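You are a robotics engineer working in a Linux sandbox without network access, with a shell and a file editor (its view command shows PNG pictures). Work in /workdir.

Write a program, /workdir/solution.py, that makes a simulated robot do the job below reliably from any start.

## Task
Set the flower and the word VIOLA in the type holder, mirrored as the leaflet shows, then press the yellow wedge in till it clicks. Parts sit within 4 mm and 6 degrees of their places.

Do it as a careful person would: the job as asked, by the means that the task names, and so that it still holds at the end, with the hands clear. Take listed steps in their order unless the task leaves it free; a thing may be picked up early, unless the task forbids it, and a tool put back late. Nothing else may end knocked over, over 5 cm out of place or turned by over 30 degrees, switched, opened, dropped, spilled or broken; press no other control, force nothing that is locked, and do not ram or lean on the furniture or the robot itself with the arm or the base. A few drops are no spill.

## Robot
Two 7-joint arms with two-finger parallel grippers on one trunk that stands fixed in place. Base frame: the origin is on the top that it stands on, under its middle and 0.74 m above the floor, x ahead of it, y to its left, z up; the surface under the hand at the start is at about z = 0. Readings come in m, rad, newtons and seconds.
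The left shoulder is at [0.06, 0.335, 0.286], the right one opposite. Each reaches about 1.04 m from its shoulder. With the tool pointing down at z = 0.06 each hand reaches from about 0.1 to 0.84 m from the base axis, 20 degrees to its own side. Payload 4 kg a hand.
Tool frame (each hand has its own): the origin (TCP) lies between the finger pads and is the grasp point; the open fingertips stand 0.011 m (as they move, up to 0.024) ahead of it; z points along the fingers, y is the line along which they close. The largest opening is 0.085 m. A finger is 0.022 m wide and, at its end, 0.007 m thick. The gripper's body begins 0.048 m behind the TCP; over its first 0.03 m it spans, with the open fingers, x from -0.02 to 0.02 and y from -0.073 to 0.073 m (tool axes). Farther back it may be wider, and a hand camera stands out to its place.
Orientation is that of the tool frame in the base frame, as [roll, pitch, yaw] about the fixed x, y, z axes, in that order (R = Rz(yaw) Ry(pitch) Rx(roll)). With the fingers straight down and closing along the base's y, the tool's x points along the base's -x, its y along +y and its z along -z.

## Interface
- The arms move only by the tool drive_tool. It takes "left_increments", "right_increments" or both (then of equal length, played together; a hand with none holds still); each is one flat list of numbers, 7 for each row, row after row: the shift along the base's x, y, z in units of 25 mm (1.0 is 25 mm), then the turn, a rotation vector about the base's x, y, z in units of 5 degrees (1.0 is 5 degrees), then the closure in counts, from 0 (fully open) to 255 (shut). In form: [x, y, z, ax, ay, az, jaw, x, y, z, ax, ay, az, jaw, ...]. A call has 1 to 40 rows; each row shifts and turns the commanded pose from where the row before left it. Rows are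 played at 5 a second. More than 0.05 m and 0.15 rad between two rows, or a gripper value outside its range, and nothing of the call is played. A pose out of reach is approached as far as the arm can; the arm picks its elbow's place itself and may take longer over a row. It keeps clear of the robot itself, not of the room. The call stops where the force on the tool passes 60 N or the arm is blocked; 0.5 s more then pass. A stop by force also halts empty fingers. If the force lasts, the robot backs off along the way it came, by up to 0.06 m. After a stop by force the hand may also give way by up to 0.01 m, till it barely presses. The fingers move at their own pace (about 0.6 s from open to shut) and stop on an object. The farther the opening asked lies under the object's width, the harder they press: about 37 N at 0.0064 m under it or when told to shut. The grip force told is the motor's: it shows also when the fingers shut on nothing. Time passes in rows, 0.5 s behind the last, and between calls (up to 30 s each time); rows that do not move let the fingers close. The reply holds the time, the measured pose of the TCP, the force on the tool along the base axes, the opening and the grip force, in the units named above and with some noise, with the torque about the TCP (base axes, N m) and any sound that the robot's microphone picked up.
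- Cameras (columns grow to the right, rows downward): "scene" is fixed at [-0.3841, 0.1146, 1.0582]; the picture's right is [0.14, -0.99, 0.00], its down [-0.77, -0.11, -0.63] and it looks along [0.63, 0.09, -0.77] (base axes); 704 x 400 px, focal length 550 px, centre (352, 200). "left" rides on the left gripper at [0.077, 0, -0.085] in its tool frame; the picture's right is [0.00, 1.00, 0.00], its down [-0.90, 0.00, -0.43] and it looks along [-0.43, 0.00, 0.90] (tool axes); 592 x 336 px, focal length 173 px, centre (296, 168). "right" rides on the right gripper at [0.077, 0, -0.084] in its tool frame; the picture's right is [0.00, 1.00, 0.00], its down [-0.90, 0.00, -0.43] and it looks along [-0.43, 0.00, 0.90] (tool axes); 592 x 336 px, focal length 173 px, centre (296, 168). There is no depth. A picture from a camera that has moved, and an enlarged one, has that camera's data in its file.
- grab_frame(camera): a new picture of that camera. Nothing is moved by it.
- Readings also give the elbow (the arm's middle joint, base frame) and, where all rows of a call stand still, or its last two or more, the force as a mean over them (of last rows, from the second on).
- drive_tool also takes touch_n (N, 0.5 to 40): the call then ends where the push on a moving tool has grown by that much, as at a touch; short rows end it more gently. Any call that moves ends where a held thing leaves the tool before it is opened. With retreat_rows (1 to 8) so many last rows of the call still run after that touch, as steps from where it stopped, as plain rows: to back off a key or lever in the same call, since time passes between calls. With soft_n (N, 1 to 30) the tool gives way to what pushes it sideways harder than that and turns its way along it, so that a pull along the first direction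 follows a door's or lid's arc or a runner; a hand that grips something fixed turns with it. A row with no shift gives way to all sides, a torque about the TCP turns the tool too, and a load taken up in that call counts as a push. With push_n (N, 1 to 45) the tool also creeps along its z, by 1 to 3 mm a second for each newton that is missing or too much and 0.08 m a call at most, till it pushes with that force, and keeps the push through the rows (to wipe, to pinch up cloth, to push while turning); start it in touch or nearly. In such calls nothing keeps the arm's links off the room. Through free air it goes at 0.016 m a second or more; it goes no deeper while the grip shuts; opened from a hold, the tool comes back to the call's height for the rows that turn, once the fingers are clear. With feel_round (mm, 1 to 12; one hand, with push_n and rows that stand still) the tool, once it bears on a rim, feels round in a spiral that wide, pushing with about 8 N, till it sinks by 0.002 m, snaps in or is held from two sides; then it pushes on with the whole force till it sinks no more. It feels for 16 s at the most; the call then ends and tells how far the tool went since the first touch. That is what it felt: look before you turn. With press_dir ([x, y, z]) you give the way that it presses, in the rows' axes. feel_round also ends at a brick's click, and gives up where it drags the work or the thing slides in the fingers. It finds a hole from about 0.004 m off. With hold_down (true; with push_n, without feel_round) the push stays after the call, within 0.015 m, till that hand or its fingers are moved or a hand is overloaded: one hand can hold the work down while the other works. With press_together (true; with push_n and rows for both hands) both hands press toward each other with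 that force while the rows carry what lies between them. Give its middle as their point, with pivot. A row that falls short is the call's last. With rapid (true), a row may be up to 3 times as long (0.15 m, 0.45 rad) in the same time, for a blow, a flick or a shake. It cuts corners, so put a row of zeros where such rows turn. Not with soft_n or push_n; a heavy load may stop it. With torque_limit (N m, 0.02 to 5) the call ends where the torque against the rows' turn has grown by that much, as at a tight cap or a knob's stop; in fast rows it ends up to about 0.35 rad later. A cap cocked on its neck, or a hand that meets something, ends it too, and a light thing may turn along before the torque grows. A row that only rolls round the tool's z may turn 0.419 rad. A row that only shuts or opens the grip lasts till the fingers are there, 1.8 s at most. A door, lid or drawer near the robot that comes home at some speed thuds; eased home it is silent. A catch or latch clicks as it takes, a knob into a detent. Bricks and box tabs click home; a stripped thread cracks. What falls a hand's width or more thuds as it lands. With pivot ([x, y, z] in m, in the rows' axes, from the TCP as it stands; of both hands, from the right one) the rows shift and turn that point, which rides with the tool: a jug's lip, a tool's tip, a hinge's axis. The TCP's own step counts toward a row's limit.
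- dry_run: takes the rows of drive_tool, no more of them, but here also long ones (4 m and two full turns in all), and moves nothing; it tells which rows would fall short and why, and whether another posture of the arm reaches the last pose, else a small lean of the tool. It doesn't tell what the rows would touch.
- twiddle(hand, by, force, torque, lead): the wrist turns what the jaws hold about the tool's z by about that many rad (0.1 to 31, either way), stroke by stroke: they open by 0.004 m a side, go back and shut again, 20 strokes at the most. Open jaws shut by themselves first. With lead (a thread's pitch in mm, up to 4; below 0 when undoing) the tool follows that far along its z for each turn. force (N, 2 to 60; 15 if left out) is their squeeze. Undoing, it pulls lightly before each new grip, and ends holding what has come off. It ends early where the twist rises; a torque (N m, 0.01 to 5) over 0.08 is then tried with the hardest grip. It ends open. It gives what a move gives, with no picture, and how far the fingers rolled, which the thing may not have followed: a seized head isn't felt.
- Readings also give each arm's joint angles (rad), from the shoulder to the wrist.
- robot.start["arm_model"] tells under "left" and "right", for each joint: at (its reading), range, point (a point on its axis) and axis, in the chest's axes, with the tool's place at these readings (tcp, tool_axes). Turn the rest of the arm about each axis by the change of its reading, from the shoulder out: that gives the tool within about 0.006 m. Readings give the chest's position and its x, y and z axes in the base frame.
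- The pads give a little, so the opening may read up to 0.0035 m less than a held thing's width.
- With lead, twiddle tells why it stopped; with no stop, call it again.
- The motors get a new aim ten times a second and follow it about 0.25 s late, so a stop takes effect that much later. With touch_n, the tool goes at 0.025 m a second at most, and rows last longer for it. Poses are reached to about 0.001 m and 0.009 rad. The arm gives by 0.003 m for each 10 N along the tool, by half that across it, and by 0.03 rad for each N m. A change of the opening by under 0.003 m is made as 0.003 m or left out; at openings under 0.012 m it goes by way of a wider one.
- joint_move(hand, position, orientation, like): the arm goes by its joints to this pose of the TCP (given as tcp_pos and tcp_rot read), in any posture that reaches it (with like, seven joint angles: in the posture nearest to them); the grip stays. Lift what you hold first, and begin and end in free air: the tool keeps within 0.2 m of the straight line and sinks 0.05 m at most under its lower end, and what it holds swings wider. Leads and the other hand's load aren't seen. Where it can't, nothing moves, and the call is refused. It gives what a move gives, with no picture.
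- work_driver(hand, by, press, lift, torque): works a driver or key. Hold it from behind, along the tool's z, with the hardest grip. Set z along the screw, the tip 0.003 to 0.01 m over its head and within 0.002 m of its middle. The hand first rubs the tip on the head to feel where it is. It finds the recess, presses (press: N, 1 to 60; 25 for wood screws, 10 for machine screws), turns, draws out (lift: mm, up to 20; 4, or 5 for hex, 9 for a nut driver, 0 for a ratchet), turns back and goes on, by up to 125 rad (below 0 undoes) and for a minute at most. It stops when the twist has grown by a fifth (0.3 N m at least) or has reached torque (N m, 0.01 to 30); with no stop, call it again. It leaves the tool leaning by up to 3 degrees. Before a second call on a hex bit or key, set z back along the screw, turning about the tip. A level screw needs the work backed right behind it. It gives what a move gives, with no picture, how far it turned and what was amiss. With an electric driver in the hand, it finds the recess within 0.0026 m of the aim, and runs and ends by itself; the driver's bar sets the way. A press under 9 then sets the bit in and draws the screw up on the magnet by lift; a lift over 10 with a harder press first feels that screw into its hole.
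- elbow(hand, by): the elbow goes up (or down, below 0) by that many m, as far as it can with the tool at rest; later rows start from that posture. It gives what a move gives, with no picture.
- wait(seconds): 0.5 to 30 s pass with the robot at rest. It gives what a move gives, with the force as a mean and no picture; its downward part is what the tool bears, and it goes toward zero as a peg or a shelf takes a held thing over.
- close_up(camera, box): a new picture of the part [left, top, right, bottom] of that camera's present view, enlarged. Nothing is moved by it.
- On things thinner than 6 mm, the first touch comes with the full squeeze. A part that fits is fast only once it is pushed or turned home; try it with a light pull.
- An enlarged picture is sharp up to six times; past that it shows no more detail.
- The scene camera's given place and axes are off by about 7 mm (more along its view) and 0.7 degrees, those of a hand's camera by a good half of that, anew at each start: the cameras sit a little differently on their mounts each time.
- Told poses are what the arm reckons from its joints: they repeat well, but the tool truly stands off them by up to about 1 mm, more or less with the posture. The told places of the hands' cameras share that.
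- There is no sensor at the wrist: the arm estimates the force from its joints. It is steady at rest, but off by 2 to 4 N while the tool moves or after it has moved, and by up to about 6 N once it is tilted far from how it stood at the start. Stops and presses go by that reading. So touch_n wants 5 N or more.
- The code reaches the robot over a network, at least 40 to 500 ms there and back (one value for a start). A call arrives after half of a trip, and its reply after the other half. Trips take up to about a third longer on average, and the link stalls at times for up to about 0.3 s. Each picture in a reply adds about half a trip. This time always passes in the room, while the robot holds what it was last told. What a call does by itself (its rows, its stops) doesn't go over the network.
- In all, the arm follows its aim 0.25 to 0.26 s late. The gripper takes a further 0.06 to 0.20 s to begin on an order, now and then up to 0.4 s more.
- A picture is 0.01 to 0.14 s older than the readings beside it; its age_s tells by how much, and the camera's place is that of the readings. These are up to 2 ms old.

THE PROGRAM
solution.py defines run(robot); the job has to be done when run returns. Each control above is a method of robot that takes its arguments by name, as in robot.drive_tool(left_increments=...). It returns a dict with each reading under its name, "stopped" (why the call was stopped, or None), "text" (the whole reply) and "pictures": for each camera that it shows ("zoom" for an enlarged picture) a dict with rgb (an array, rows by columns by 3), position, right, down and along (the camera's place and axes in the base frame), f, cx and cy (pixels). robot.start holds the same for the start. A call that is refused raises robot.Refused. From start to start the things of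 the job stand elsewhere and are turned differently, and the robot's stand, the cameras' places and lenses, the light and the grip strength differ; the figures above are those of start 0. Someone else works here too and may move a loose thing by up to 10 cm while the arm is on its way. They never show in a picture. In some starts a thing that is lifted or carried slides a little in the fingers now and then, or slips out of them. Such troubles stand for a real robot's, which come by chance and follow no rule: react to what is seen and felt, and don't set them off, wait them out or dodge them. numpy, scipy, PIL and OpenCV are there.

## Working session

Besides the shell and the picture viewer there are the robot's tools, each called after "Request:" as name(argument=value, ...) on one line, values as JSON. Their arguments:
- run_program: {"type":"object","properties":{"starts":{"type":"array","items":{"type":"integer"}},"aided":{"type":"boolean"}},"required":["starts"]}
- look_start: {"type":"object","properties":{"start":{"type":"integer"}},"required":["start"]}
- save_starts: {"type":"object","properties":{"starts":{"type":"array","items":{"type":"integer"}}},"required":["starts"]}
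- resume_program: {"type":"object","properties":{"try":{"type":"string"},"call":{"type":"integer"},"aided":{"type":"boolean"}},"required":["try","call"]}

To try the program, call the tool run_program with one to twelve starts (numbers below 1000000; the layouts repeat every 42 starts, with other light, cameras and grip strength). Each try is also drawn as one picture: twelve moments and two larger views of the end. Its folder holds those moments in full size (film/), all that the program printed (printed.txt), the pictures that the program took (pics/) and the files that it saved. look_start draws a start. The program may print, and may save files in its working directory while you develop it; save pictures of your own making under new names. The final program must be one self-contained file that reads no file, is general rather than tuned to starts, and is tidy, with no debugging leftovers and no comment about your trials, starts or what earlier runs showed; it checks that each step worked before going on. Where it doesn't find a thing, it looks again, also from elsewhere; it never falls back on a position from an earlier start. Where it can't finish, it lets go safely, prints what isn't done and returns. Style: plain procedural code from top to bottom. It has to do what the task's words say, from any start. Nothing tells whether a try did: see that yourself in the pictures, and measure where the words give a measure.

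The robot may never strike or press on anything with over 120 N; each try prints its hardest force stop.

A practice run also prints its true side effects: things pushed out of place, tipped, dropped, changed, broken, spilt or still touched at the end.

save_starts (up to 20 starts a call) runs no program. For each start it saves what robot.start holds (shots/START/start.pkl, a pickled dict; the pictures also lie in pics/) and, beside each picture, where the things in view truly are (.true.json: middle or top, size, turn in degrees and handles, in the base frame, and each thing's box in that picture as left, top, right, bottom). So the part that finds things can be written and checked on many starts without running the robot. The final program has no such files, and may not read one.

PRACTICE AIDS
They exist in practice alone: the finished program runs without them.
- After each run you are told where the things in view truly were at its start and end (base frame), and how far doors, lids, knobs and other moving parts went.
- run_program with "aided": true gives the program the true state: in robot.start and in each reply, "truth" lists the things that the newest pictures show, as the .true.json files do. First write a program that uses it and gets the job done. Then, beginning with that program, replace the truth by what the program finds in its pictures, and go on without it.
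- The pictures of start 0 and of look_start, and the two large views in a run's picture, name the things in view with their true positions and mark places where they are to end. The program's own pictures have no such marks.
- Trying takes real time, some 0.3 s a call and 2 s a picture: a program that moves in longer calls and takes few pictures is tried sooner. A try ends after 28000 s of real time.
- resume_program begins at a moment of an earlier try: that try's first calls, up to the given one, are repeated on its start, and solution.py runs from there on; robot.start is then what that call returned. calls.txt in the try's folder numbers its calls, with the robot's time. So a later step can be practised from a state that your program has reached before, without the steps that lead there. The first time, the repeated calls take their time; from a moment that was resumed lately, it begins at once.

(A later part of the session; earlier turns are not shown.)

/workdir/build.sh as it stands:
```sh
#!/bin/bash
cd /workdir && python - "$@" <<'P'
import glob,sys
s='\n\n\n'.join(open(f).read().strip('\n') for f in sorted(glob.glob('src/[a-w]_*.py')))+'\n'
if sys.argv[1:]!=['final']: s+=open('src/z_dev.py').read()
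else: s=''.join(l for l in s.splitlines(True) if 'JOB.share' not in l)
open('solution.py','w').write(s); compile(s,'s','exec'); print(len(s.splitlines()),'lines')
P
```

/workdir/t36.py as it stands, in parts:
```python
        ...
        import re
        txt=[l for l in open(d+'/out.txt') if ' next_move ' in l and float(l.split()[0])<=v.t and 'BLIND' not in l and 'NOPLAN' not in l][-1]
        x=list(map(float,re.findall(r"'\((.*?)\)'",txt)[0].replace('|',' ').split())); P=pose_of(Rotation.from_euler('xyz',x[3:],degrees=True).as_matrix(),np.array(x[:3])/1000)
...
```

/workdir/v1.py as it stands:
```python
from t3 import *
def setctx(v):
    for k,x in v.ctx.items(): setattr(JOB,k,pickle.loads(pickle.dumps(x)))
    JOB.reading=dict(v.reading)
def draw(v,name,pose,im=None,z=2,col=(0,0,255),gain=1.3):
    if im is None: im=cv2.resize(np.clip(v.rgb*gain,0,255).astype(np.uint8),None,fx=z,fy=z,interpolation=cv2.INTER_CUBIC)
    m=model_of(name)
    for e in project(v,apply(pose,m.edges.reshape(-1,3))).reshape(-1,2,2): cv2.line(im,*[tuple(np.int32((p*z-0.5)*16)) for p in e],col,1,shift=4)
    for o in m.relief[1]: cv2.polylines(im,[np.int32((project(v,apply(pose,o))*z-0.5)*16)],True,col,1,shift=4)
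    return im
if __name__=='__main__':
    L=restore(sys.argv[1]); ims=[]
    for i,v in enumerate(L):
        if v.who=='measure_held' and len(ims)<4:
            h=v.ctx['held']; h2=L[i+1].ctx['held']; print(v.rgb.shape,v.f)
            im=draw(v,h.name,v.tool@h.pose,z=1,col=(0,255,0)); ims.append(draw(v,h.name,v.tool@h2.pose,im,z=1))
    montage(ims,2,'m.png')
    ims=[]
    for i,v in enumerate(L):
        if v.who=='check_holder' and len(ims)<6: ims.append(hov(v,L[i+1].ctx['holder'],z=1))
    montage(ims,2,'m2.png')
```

```bash
cd /workdir; sed -i 's/02\[2-9\]/02[3-9]/' t36.py; OMP_NUM_THREADS=1 timeout 570 python t36.py 2>&1 | cut -c1-600
```

```text
023_start42  I@171 was14 true14 same14/same14; O@305 was14 true14 same14/same14;
023_start43  f@140 was14 true14 same14/same14; f@160 was14 true14 same14/same14; f@206 was14 true14 same14/same14; A@510 was15 true13 same15/same15; A@556 was10 true11 same11/same11;
023_start47  V@191 was14 true14 same14/same14;
023_start48  I@182 was14 true14 same14/same14; I@211 was14 true14 same14/same14; O@380 was14 true14 same14/same14; O@387 was14 true14 same14/same14;
023_start51  V@258 was10 true11 same10/same10; I@367 was6 true6 same6/same6; I@409 was6 true6 same6/same6; L@568 was8 true9 same8/same8;
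023_start55  f@108 was14 true14 same14/same14; O@279 was15 true13 same15/same15; O@310 was15 true13 same15/same15; O@331 was15 true13 none/none; O@344 was14 true13 same14/same14; O@358 was15 true13 same15/same15; O@369 was14 true13 same14/same14; O@382 was15 true13 same15/same15; O@393 was14 true13 same14/same14; O@405 was15 true13 same15/same15; O@417 was14 true13 same14/same14; O@429 was15 true13 same15/same15; O@441 was14 true13 same14/same14; O@453 was15 true13 same15/same15; O@464 was15 true13 same15/same15; O@504 was14 true14 same14/same14;
023_start57  I@250 was15 true13 same15/same15; I@289 was14 true14 same14/same14; O@406 was14 true14 same14/same14; O@428 was14 true14 same14/same14;
024_start44  I@226 was6 true6 same6/same6; I@264 was6 true6 same6/same6; O@437 was14 true14 same14/same14; O@468 was14 true14 none/none; O@479 was14 true14 same14/same14; L@625 was14 true13 same14/same14; L@642 was15 true13 same15/same15; L@656 was15 true13 diff14/same15; L@698 was14 true14 same14/same14; L@731 was8 true9 same8/same8;
024_start46  f@111 was14 true14 same14/same14; I@265 was14 true13 same14/same14; I@279 was15 true13 same15/same15; I@284 was15 true13 same15/same15; I@321 was14 true14 same14/same14; O@467 was11 true12 same11/same11; O@478 was11 true12 same11/same11;
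024_start48  I@178 was14 true14 same14/same14; I@221 was14 true14 same14/same14; O@372 was11 true12 same11/same11;
024_start52  V@98 was14 true14 same14/same14; V@128 was14 true14 same14/same14;
024_start53  I@203 was14 true14 same14/same14;
024_start55  O@229 was14 true13 same14/same14; O@242 was15 true13 same15/same15; O@253 was15 true13 same15/same15; O@292 was14 true14 same14/same14; A@444 was14 true14 same14/same14; A@480 was14 true14 same14/same14; A@579 was14 true14 same14/same14; A@613 was14 true14 same14/same14;
025_start66  A@234 was10 true11 same11/same11; A@248 was15 true11 same15/same15; A@260 was10 true11 same11/same11; A@273 was15 true11 same15/same15;
```

```bash
cd /workdir; sed -i 's/float(l.split()\[0\])<=v.t and/float(l.split()[0])<v.t-0.1 and/' t36.py; OMP_NUM_THREADS=1 timeout 570 python t36.py 2>&1 | tr ';' '\n' | grep -v -E 'same[0-9]+/same' | tr '\n' ';' | cut -c1-3000
```

```text
;023_start43  f@140 was15 true14 diff14/diff14;;; O@380 was15 true14 diff14/diff14;;; O@331 was15 true13 none/none; O@344 was15 true13 diff14/same15; O@358 was14 true13 diff15/diff15; O@369 was15 true13 diff14/same15; O@382 was14 true13 diff15/diff15; O@393 was15 true13 diff14/same15; O@405 was14 true13 diff15/diff15; O@417 was15 true13 diff14/same15; O@429 was14 true13 diff15/diff15; O@441 was15 true13 diff14/same15; O@453 was14 true13 diff15/diff15;; O@406 was15 true14 diff14/diff14;; O@468 was14 true14 none/none; L@625 was15 true13 diff14/same15; L@642 was14 true13 diff15/diff15; L@656 was15 true13 diff14/same15;; I@265 was15 true13 diff14/same15; I@279 was14 true13 diff15/diff15; O@467 was15 true12 diff11/diff11;;;;;024_start55  O@229 was15 true13 diff14/same15; O@242 was14 true13 diff15/diff15;;025_start66  A@234 was15 true11 diff11/diff11; A@248 was10 true11 diff15/same11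; A@260 was15 true11 diff11/diff11; A@273 was10 true11 diff15/same11;;
```

```bash
cd /workdir; ./build.sh final; python -m pyflakes solution.py 2>&1 | head; awk 'length>120' solution.py | wc -l; awk 'length>130 {print NR": "length}' solution.py | tr '\n' ' '; python - <<'E'
import ast,re
s=open('solution.py').read(); t=ast.parse(s)
names=[n.name for n in t.body if isinstance(n,(ast.FunctionDef,ast.ClassDef))]
for n in t.body:
    if isinstance(n,ast.Assign):
        for x in ast.walk(n.targets[0]):
            if isinstance(x,ast.Name): names.append(x.id)
print('unused:',[n for n in names if len(re.findall(r'\b'+n+r'\b',s))<2])
for f in t.body:
    if isinstance(f,ast.FunctionDef):
        st={x.id for x in ast.walk(f) if isinstance(x,ast.Name) and isinstance(x.ctx,ast.Store)}|{a.arg for a in f.args.args}
        ld={x.id for x in ast.walk(f) if isinstance(x,ast.Name) and isinstance(x.ctx,ast.Load)}
        if st-ld-{'_'}: print(f.name,st-ld)
print(sorted(set(re.findall(r'JOB\.(\w+)',s))))
print([f.name for f in t.body if isinstance(f,ast.FunctionDef) and not ast.get_docstring(f)])
E
awk 'length>120 {print NR": "$0}' solution.py
```

```text
1413 lines
python3.13: No module named pyflakes
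22
660: 132 707: 132 1081: 146 1136: 133 1186: 135 1191: 131 1402: 155 1412: 132 unused: ['run']
['aims', 'arms', 'back', 'barred', 'clicked', 'closure', 'doubt', 'earlier', 'held', 'holder', 'misses', 'mounts', 'parked', 'places', 'reading', 'robot', 'set', 'surprises', 'tints', 'to_edge', 'to_tall', 'to_thing', 'to_wall']
['pose_of', 'shifted', 'apply', 'grid', 'tool_balls', 'rod', 'on_map', 'other_hand', 'joints_of', 'gap_of', 'tool_pose', 'in_reach', 'set_jaws', 'retreat', 'park', 'project', 'pixel_size', 'normals_of', 'disc', 'part_solid', 'refit_holder', 'on_holder', 'obstacles', 'righter_rests', 'run']
303:     return pose_of(Rotation.from_euler('xyz', JOB.reading[hand + '_tcp_rot']).as_matrix(), JOB.reading[hand + '_tcp_pos'])
526:         view.materials = np.select([warm & (red - yellow > 0.7), warm & (yellow > 0.56), warm, np.hypot(red, yellow) < 0.16],
585:                            edges=np.concatenate([pieces(a, b, int(np.linalg.norm(b - a) / (7 * MM)) + 1) for a, b in ends]))
641:     patch = SimpleNamespace(pose=pose_of(rotation, eye), f=np.linalg.norm(point - eye) / grain, centre=np.full(2, size / 2))
660:     return min((np.mean(seen[drawn == material] == material) for material in WARM if (drawn == material).sum() > sliver), default=0)
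694:     if name in JOB.earlier and turns_needed(pose) and np.less(apart(pose, JOB.earlier[name]), (12 * MM, 15 * DEG)).all():
707:     for _, name, pose in sorted(matches(view, point, guesses, 12 * MM, 0.7 * MM), key=lambda match: -match[0] - favour(*match[1:])):
726:         solid(JOB.holder @ pose_of(position=np.array(middle) * MM), np.array(half) * MM, margin) for middle, half in boxes]
731:     along = [(-100, 100, 23.6, 26.7), (-100, 100, 25, 16), (-85, 85, 15.7, 27), (-85, 85, 14.3, 16), (68, 79.3, 14.6, 27),
751:     marks += [(apply(slot_of(name), model_of(name).strokes), np.where(seen == RED, 1, -1)) for name in JOB.set if FACES[name]]
814:     return [np.eye(3), about(1, -90 * DEG), about(0, 90 * DEG), about(0, np.pi), about(1, 90 * DEG), about(0, -90 * DEG)]
971:             tip = np.array([0 if name == LINE[0] else min(half[0] - overhang, 0), 0, 12.5 * MM + PAD * abs(sin) - half[2]])
992:     """How near the gripper comes to other things on its way straight down to a pose, and as it shuts in a blind grip."""
1017:     return SimpleNamespace(hand=hand, grip=grip, pose=pose, joints=high[good], costs=costs[good]) if good.any() else None
1081:                 options += [(move.cost + pick.costs.min() + (0 if turns_needed(move.goal) else seats[pick.hand, id(pick.grip)].costs.min()), move)
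1136:     near = {other: JOB.places.pop(other) for other, pose in list(JOB.places.items()) if np.linalg.norm(pose[:3, 3] - middle) < 0.065}
1186:     aside, down, turn = grid(np.arange(-6, 6.1, 0.5) * MM, np.arange(-4, 14.1, 0.5) * MM, np.arange(-24, 25, 3) * DEG).reshape(-1, 3).T
1191:     best = best_on_edges(view, visible_edges(view, held.name, taken), trials, 0.4 * MM / pixel_size(view, taken[:3, 3]), handicaps)
1235:     rests = sorted((turn for turn in resting_turns() if suits(grip, turn)), key=lambda turn: turn[2] @ grip.pose[:3, 2])[:1]
1400:     vars(JOB).update(robot=robot, reading=start, closure=dict.fromkeys(HANDS, 0), mounts=dict.fromkeys(HANDS, MOUNT), tints={},
1402:                      to_wall=np.ones(CELLS), to_tall=-np.ones(CELLS), back=np.zeros(3), holder=None, doubt=False, places={}, earlier={}, set=[], barred=[],
1412:         print(f'Not done, because {trouble}. Still to set: {", ".join(name for name in LINE if name not in JOB.set) or "nothing"}.')
```

```bash
cd /workdir && ls src && wc -l src/* solution.py && awk 'length>120 {print FILENAME": "FNR": "length}' src/*.py
```

```text
a_head.py
b_arm.py
c_cam.py
d_room.py
e_parts.py
f_holder.py
g_search.py
h_plan.py
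i_work.py
x_survey.py
z_dev.py
   139 src/a_head.py
   248 src/b_arm.py
   119 src/c_cam.py
    54 src/d_room.py
   154 src/e_parts.py
    90 src/f_holder.py
   128 src/g_search.py
   171 src/h_plan.py
   304 src/i_work.py
    15 src/x_survey.py
    90 src/z_dev.py
  1413 solution.py
  2925 total
src/b_arm.py: 164: 122
src/d_room.py: 20: 125
src/e_parts.py: 23: 124
src/e_parts.py: 79: 124
src/e_parts.py: 98: 132
src/e_parts.py: 132: 121
src/e_parts.py: 145: 132
src/f_holder.py: 8: 123
src/f_holder.py: 13: 122
src/f_holder.py: 33: 126
src/g_search.py: 5: 121
src/h_plan.py: 32: 123
src/h_plan.py: 53: 121
src/h_plan.py: 78: 121
src/h_plan.py: 142: 146
src/i_work.py: 24: 133
src/i_work.py: 74: 135
src/i_work.py: 79: 131
src/i_work.py: 124: 124
src/i_work.py: 291: 127
src/i_work.py: 293: 155
src/i_work.py: 303: 132
src/x_survey.py: 3: 134
src/x_survey.py: 12: 139
src/z_dev.py: 6: 128
src/z_dev.py: 21: 123
src/z_dev.py: 30: 191
src/z_dev.py: 31: 148
src/z_dev.py: 46: 262
src/z_dev.py: 56: 221
src/z_dev.py: 61: 252
src/z_dev.py: 69: 155
src/z_dev.py: 73: 173
src/z_dev.py: 79: 129
src/z_dev.py: 90: 153
```

```bash
cd /workdir && cat build.sh && sed -n 1,330p solution.py
```

```text
#!/bin/bash
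cd /workdir && python - "$@" <<'P'
import glob,sys
s='\n\n\n'.join(open(f).read().strip('\n') for f in sorted(glob.glob('src/[a-w]_*.py')))+'\n'
if sys.argv[1:]!=['final']: s+=open('src/z_dev.py').read()
else: s=''.join(l for l in s.splitlines(True) if 'JOB.share' not in l)
open('solution.py','w').write(s); compile(s,'s','exec'); print(len(s.splitlines()),'lines')
P
"""Sets the flower and the word VIOLA in the type holder, mirrored, and locks the line with the wedge.

The hand cameras are calibrated on their own finger pads and survey the table. Then one part after
the other is taken, measured in the hand, lowered into the channel and slid up to its neighbour.
A part that cannot go there in one move (it lies on its side, as the wedge does, or no grip suits
both places) is first set down on a free spot of the table and taken again.

Poses are 4 x 4 matrices and lengths are in metres. The holder's x points to its white dot and its
y to the top of the letters. A part's frame lies in the middle of its body and, once the part is
set, has the holder's axes.
"""
from functools import lru_cache
from itertools import product
from types import SimpleNamespace

import cv2
import numpy as np
from scipy import ndimage
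from scipy.spatial import ConvexHull
from scipy.spatial.transform import Rotation

MM, DEG = 0.001, np.pi / 180
UP = np.array([0.0, 0.0, 1.0])

# The parts: the line from the white dot on, the sizes (with the spare letters), the raised faces.
LINE = ('flower', 'V', 'I', 'O', 'L', 'A', 'wedge')
WIDTHS = {'flower': 22, 'V': 21, 'I': 12, 'O': 23, 'L': 17, 'A': 21.5, 'T': 19, 'F': 16}
HALF = {name: np.array([width / 2, 14, 12]) * MM for name, width in WIDTHS.items()}
HALF['wedge'] = np.array([8, 14, 15]) * MM
REVERSIBLE = ('I', 'O', 'wedge')
RELIEF, STROKE, BEVEL = 3 * MM, 3.5 * MM, 0.25 * MM
FACES = {
    'flower': [[(5.6 * np.sin(a) + 1.2 * np.sin(b), 5.6 * np.cos(a) + 1.2 * np.cos(b))
                for b in np.arange(5) * 90 * DEG] + [(0, 0)] for a in np.arange(5) * 72 * DEG],
    'V': [[(-6.3, 9), (0, -9.2), (6.3, 9)]],
    'I': [[(0, -9), (0, 9)]],
    'O': [[(7.7 * np.cos(a), 8.65 * np.sin(a)) for a in np.arange(17) * 22.5 * DEG]],
    'L': [[(4.7, 9), (4.7, -8.6), (-5, -8.6)]],
    'A': [[(-6.5, -9), (0, 9.2), (6.5, -9)], [(-4, -4.1), (4, -4.1)]],
    'T': [[(-6, 8.6), (6, 8.6)], [(0, 8.6), (0, -9)]],
    'F': [[(4.2, -9), (4.2, 8.6), (-4.6, 8.6)], [(4.2, 0), (-2.3, 0)]],
    'wedge': [],
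}

# The holder: the channel's floor, the top of its walls, the face of its brass stop.
FLOOR, RIM, STOP = 16 * MM, 27 * MM, 67 * MM

# The robot. Balls (x, y, z, radius in the tool frame) wrap the gripper; a finger's y counts from its pad.
HANDS = ('left', 'right')
OPEN, TIP, PAD = 85.1 * MM, 23.5 * MM, 11 * MM
FINGER_BALLS = np.array([(x, y, z, r) for x in (-7, 0, 7) for y, z, r in ((3.5, 19, 5), (5, 11, 6), (6, 2, 7))]
                        + [(0, 6, -10, 13), (0, 13, -24, 17), (0, 22, -48, 21), (0, 30, -73, 22)]) * MM
BODY_BALLS = np.array([(0, 0, -72, 32), (81, 0, -99, 20), (55, 0, -115, 12), (-40, 0, -100, 26), (56, 22, -150, 26),
                       (56, -22, -150, 26)] + [(0, 0, z, 42) for z in (-115, -150, -190, -230, -270)]) * MM
PARK = np.array([0, -0.3, 0, 1.2, 0, 1.7, 0])
LOOKOUTS = np.array([[0, -0.1, 0, 1.35, 0, 1.9, 0], [0.7, -0.1, 0, 1.7, 0, 1.7, 0], [-0.5, -0.2, 0, 1.7, 0, 1.8, 0],
                     [0.5, 0.1, 0, 1.6, 0, 2.0, 1.5], [0.3, -0.2, 0, 1.9, 0, 1.6, -1.5]])
MOUNT = np.array([[0, -0.9026, -0.4305, 0.077], [1, 0, 0, 0], [0, -0.4305, 0.9026, -0.085], [0, 0, 0, 1]])

# Handling: the height of the look before each descent, the height from which that goes straight down,
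# the play of the open jaws, and the gap left to the neighbour when a block is lowered.
HOVER, PLUNGE, PLAY, STANDOFF = 80 * MM, 33 * MM, 9 * MM, 6 * MM

# The map of the room, the heights of what stands in it, and how far at least the leaflet leans back.
CELL, CORNER, CELLS = 0.01, np.array([-1.0, -1.5]), (240, 300)
LOW_THINGS, TALL_THINGS, LEAN = 0.066, 0.28, 0.45

# What a pixel can show, and how well that (columns) suits what should be there (rows).
TABLE, WOOD, RED, YELLOW, OTHER = range(5)
WARM = (WOOD, RED, YELLOW)
LIKENESS = np.array([[1, 0, -1, 0, 0.5], [0, 1, -0.5, 0, 0.5], [-5, -9, 10, -9, 0.5], [0, 0.5, -1, 1, 0.5]])

JOB = SimpleNamespace()


class Trouble(Exception):
    """The job cannot go on."""


# ---------------------------------------------------------------- geometry

def about(axis, angle):
    """Rotation matrices about the x, y or z axis (0, 1, 2), for one angle or an array of them."""
    cos, sin = np.cos(angle), np.sin(angle)
    matrix = np.zeros(np.shape(angle) + (3, 3))
    i, j = (axis + 1) % 3, (axis + 2) % 3
    matrix[..., axis, axis], matrix[..., i, i], matrix[..., j, j] = 1, cos, cos
    matrix[..., i, j], matrix[..., j, i] = -sin, sin
    return matrix


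def pose_of(rotation=np.eye(3), position=(0, 0, 0)):
    pose = np.zeros(np.broadcast_shapes(np.shape(rotation)[:-2], np.shape(position)[:-1]) + (4, 4))
    pose[..., :3, :3], pose[..., :3, 3], pose[..., 3, 3] = rotation, position, 1
    return pose


def twist(offset):
    """The pose of a shift and a rotation vector, given as six numbers."""
    return pose_of(Rotation.from_rotvec(offset[3:]).as_matrix(), offset[:3])


def shifted(pose, shift):
    return pose_of(pose[:3, :3], pose[:3, 3] + shift)


def apply(pose, points):
    return points @ pose[..., :3, :3].swapaxes(-1, -2) + pose[..., None, :3, 3]


def between(first, second):
    """The second pose as seen from the first."""
    return np.linalg.inv(first) @ second


def apart(first, second):
    """The distance and the angle between two poses."""
    change = between(first, second)
    return np.linalg.norm(change[:3, 3]), Rotation.from_matrix(change[:3, :3]).magnitude()


def grid(*axes):
    return np.stack(np.meshgrid(*axes, indexing='ij'), -1)


def solid(pose, half, rounding=0.0):
    """A box with rounded edges; with a half size of zero across, it is a rod or a ball."""
    return np.linalg.inv(pose), np.array(half, float), rounding


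def gaps_to(solids, points):
    """The distance from each point to the nearest of the solids."""
    nearest = np.full(points.shape[:-1], np.inf)
    for inverse, half, rounding in solids:
        outside = np.maximum(np.abs(apply(inverse, points)) - half, 0)
        nearest = np.minimum(nearest, np.linalg.norm(outside, axis=-1) - rounding)
    return nearest


# ---------------------------------------------------------------- the arms

def read_arm(model, chest):
    """An arm's joints as they lie when it points straight up, their senses and their ranges."""
    points, axes = np.vstack([model['point'], model['tcp']]), np.array(model['axis'], float)
    for i in range(7):
        back = Rotation.from_rotvec(-axes[i] * model['at'][i]).as_matrix()
        points[i + 1:] = (points[i + 1:] - points[i]) @ back.T + points[i]
        axes[i + 1:] = axes[i + 1:] @ back.T
    return SimpleNamespace(points=points + chest, sense=np.sign(axes.sum(1)), range=np.array(model['range']))


def link_frames(hand, joints):
    """For each posture, the frames of the seven joints and of the tool."""
    arm = JOB.arms[hand]
    angles = np.atleast_2d(joints) * arm.sense
    rotation, position, frames = np.eye(3), arm.points[0], []
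    for i in range(7):
        rotation = rotation @ about(1 if i % 2 else 2, angles[:, i])
        frames.append(pose_of(rotation, position))
        position = position + rotation @ (arm.points[i + 1] - arm.points[i])
    return np.stack(frames + [pose_of(rotation @ about(2, np.pi), position)], 1)


def settle(hand, joints, goal):
    """Bend each posture as little as is needed to put the tool at the goal; also tells which got there."""
    for _ in range(3):
        frames = link_frames(hand, joints)
        axes = np.stack([frames[:, i, :3, 1 if i % 2 else 2] for i in range(7)], 1) * JOB.arms[hand].sense[:, None]
        slopes = np.concatenate([np.cross(axes, frames[:, 7:, :3, 3] - frames[:, :7, :3, 3]), 0.3 * axes], 2)
        turn = 0.5 * np.cross(frames[:, 7, :3, :3], goal[:3, :3], axis=-2).sum(-1)
        miss = np.concatenate([goal[:3, 3] - frames[:, 7, :3, 3], 0.3 * turn], 1)
        square = slopes.transpose(0, 2, 1) @ slopes + 1e-4 * np.eye(6)
        joints = joints + (slopes @ np.linalg.solve(square, miss[..., None]))[..., 0]
    return joints, np.linalg.norm(miss, axis=1) < 3 * MM


def joint_room(hand, joints):
    """How far each posture is from the nearest end of a joint."""
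    ends = JOB.arms[hand].range
    return np.minimum(joints - ends[:, 0], ends[:, 1] - joints).min(1)


def ball_joint_angles(rotation, side):
    """The turns about z, y and z that make up each rotation, with the middle one to the given side."""
    return np.column_stack([np.arctan2(side * rotation[:, 1, 2], side * rotation[:, 0, 2]),
                            side * np.arccos(np.clip(rotation[:, 2, 2], -1, 1)),
                            np.arctan2(side * rotation[:, 2, 1], -side * rotation[:, 2, 0])])


def postures(hand, goal):
    """The postures that put the tool at the goal, with the elbow swung round in steps."""
    arm = JOB.arms[hand]
    upper, fore, last = np.diff(arm.points[1::2, 2])
    span = goal[:3, 3] - last * goal[:3, 2] - [*arm.points[0, :2], arm.points[1, 2]]
    reach = np.linalg.norm(span)
    if not upper - fore < reach < upper + fore - 0.01:
        return np.zeros((0, 7))
    bend = np.arccos((reach ** 2 - upper ** 2 - fore ** 2) / (2 * upper * fore))
    lift = np.arctan2(fore * np.sin(bend), upper + fore * np.cos(bend))
    shoulder = (about(2, np.arctan2(span[1], span[0])) @ about(1, np.arccos(span[2] / reach))
                @ about(2, np.arange(-84, 85, 12) * DEG) @ about(1, -lift))
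    wrist = (shoulder @ about(1, bend)).transpose(0, 2, 1) @ goal[:3, :3] @ about(2, np.pi)
    joints = np.vstack([np.column_stack([ball_joint_angles(shoulder, a), np.full(len(shoulder), bend),
                                         ball_joint_angles(wrist, b)]) for a, b in product((1, -1), (1, -1))])
    joints, there = settle(hand, joints * arm.sense, goal)
    return joints[there & (joint_room(hand, joints) > 0.04)]


def tool_balls(gap):
    fingers = FINGER_BALLS + [0, gap / 2, 0, 0]
    return np.vstack([fingers, fingers * [1, -1, 1, 1], BODY_BALLS])


def rod(start, end, radius):
    along = np.subtract(end, start)
    rotation = Rotation.align_vectors([along], [UP])[0].as_matrix()
    return solid(pose_of(rotation, start + along / 2), (0, 0, np.linalg.norm(along) / 2), radius)


def robot_solids(other, joints):
    """What an arm has to keep clear of: the mast, both arm bases and the other arm in this posture."""
    solids = [rod((0, 0, 0), (0, 0, 0.05), 0.047), solid(pose_of(position=(-0.02, 0, 0.097)), (0.09, 0.026, 0.009)),
              rod((-0.005, 0, 0.1), (-0.2, 0, 1), 0.02)]
    for arm in JOB.arms.values():
        shoulder = np.array([*arm.points[0, :2], arm.points[1, 2]])
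        solids += [rod(shoulder * [1, 1, 0], shoulder, 0.048), solid(pose_of(position=shoulder), (0, 0, 0), 0.07)]
    corners = link_frames(other, joints)[0, 1::2, :3, 3]
    return solids + [rod(*corners[i:i + 2], radius) for i, radius in enumerate((0.07, 0.07, 0.1))]


def on_map(layer, points):
    cells = np.clip(((points[..., :2] - CORNER) / CELL).astype(int), 0, np.array(CELLS) - 1)
    return layer[cells[..., 0], cells[..., 1]]


def clearance(hand, joints, gap, floor, robot):
    """For each posture, the room beyond the safety margins; below 0 it is not safe.

    The columns tell it for the robot, the arm itself, the walls, tall things and the floor given.
    """
    frames, balls = link_frames(hand, joints), tool_balls(gap)
    shoulder, elbow, wrist = (frames[:, i, None, :3, 3] for i in (1, 3, 5))
    steps = np.linspace(0.25, 1, 4)[:, None]
    tool = apply(frames[:, 7], balls[:, :3])
    centres = np.concatenate([shoulder + (elbow - shoulder) * steps[1:], elbow + (wrist - elbow) * steps, tool], 1)
    radii = np.concatenate([[0.065, 0.07, 0.09, 0.07, 0.06, 0.055, 0.06], balls[:, 3]])
    heights = centres[..., 2] - radii
    upper_arm = [solid(frames[:, 2], (0, 0, 0.21), 0.05)]
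    feet = centres - LEAN * np.minimum(centres[..., 2:], TALL_THINGS) * JOB.back
    to_tall = np.maximum(on_map(JOB.to_tall, centres), on_map(JOB.to_tall, feet) / np.hypot(1, LEAN))
    return np.column_stack([(gaps_to(robot, centres) - radii).min(1) - 0.006,
                            (gaps_to(upper_arm, tool) - balls[:, 3]).min(1) - 0.006,
                            (on_map(JOB.to_wall, centres) - radii).min(1) - 0.01,
                            np.maximum(to_tall - radii, heights - TALL_THINGS).min(1) - 0.008,
                            heights.min(1) - floor])


def route(hand, goal, attempt):
    """Postures to pass through on the way to a goal posture, or None.

    Each attempt gives another way; the first ones keep the widest berth from walls and tall things.
    """
    def room(joints):
        return clearance(hand, joints, gap_of(hand), LOW_THINGS, robot)

    def free(first, last):
        way = room(np.linspace(first, last, int(np.abs(last - first).max() / 0.03) + 2))
        return (way >= np.minimum(way[[0, -1]].min(0), berth) - 3 * MM).all()

    start, robot = joints_of(hand), robot_solids(other_hand(hand), joints_of(other_hand(hand)))
    berth = np.array([0, 0, 0.01, 0.03, 0]) / (1 + attempt // 2)
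    if room(goal).min() < min(room(PARK).min(), 0) - 3 * MM:
        return None
    if attempt % 2 == 0 and free(start, goal):
        return [goal]
    middle, random = (start + goal) / 2, np.random.default_rng(attempt)
    vias = middle + random.uniform(0, 0.9, (600, 1)) * (PARK - middle + random.normal(0, 0.7, (600, 7)))
    vias = vias[(joint_room(hand, vias) > 0.1) & (room(vias) > berth + 0.02).all(1)]
    firsts, lasts = [], []
    for via in vias[np.argsort(np.linalg.norm(vias - start, axis=1) + np.linalg.norm(vias - goal, axis=1))]:
        from_start, to_goal = free(start, via), free(via, goal)
        if from_start and to_goal:
            return [via, goal]
        firsts, lasts = firsts + [via] * int(from_start), lasts + [via] * int(to_goal)
    return next(([first, last, goal] for first, last in product(firsts[:15], lasts[:15]) if free(first, last)), None)


# ---------------------------------------------------------------- moving

def other_hand(hand):
    return HANDS[1 - HANDS.index(hand)]


def joints_of(hand):
    return np.array(JOB.reading[hand + '_joint angles'])


def gap_of(hand):
    return JOB.reading[hand + '_finger_gap']


def tool_pose(hand):
    return pose_of(Rotation.from_euler('xyz', JOB.reading[hand + '_tcp_rot']).as_matrix(), JOB.reading[hand + '_tcp_pos'])


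def note_move(hand, reply, goal):
    """Keep the readings after a move, and the pose that the next rows start from; tells how far the goal still is."""
    JOB.reading = reply
    JOB.clicked |= 'snap' in reply['text'] or 'heard: click' in reply['text']
    miss = apart(tool_pose(hand), goal)[0]
    JOB.aims[hand] = tool_pose(hand) if reply['stopped'] or miss > 4 * MM else goal
    return miss


def rows_to(hand, goal, step):
    """The rows of drive_tool for a straight move to the goal."""
    now = JOB.aims[hand]
    shift, turn = goal[:3, 3] - now[:3, 3], Rotation.from_matrix(goal[:3, :3] @ now[:3, :3].T).as_rotvec()
    count = int(max(min(np.linalg.norm(shift) / step, 35), np.linalg.norm(turn) / 0.1)) + 1
    return np.r_[shift / count / 0.025, turn / count / (5 * DEG), JOB.closure[hand]].tolist() * count


def drive(hand, goal, step=0.02, **options):
    """Move the tool straight to the goal; tells how far from it the tool stopped."""
    return note_move(hand, JOB.robot.drive_tool(**{hand + '_increments': rows_to(hand, goal, step)}, **options), goal)


def in_reach(hand, goal):
    return 'fall short' not in JOB.robot.dry_run(**{hand + '_increments': rows_to(hand, goal, 0.02)})['text']
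```

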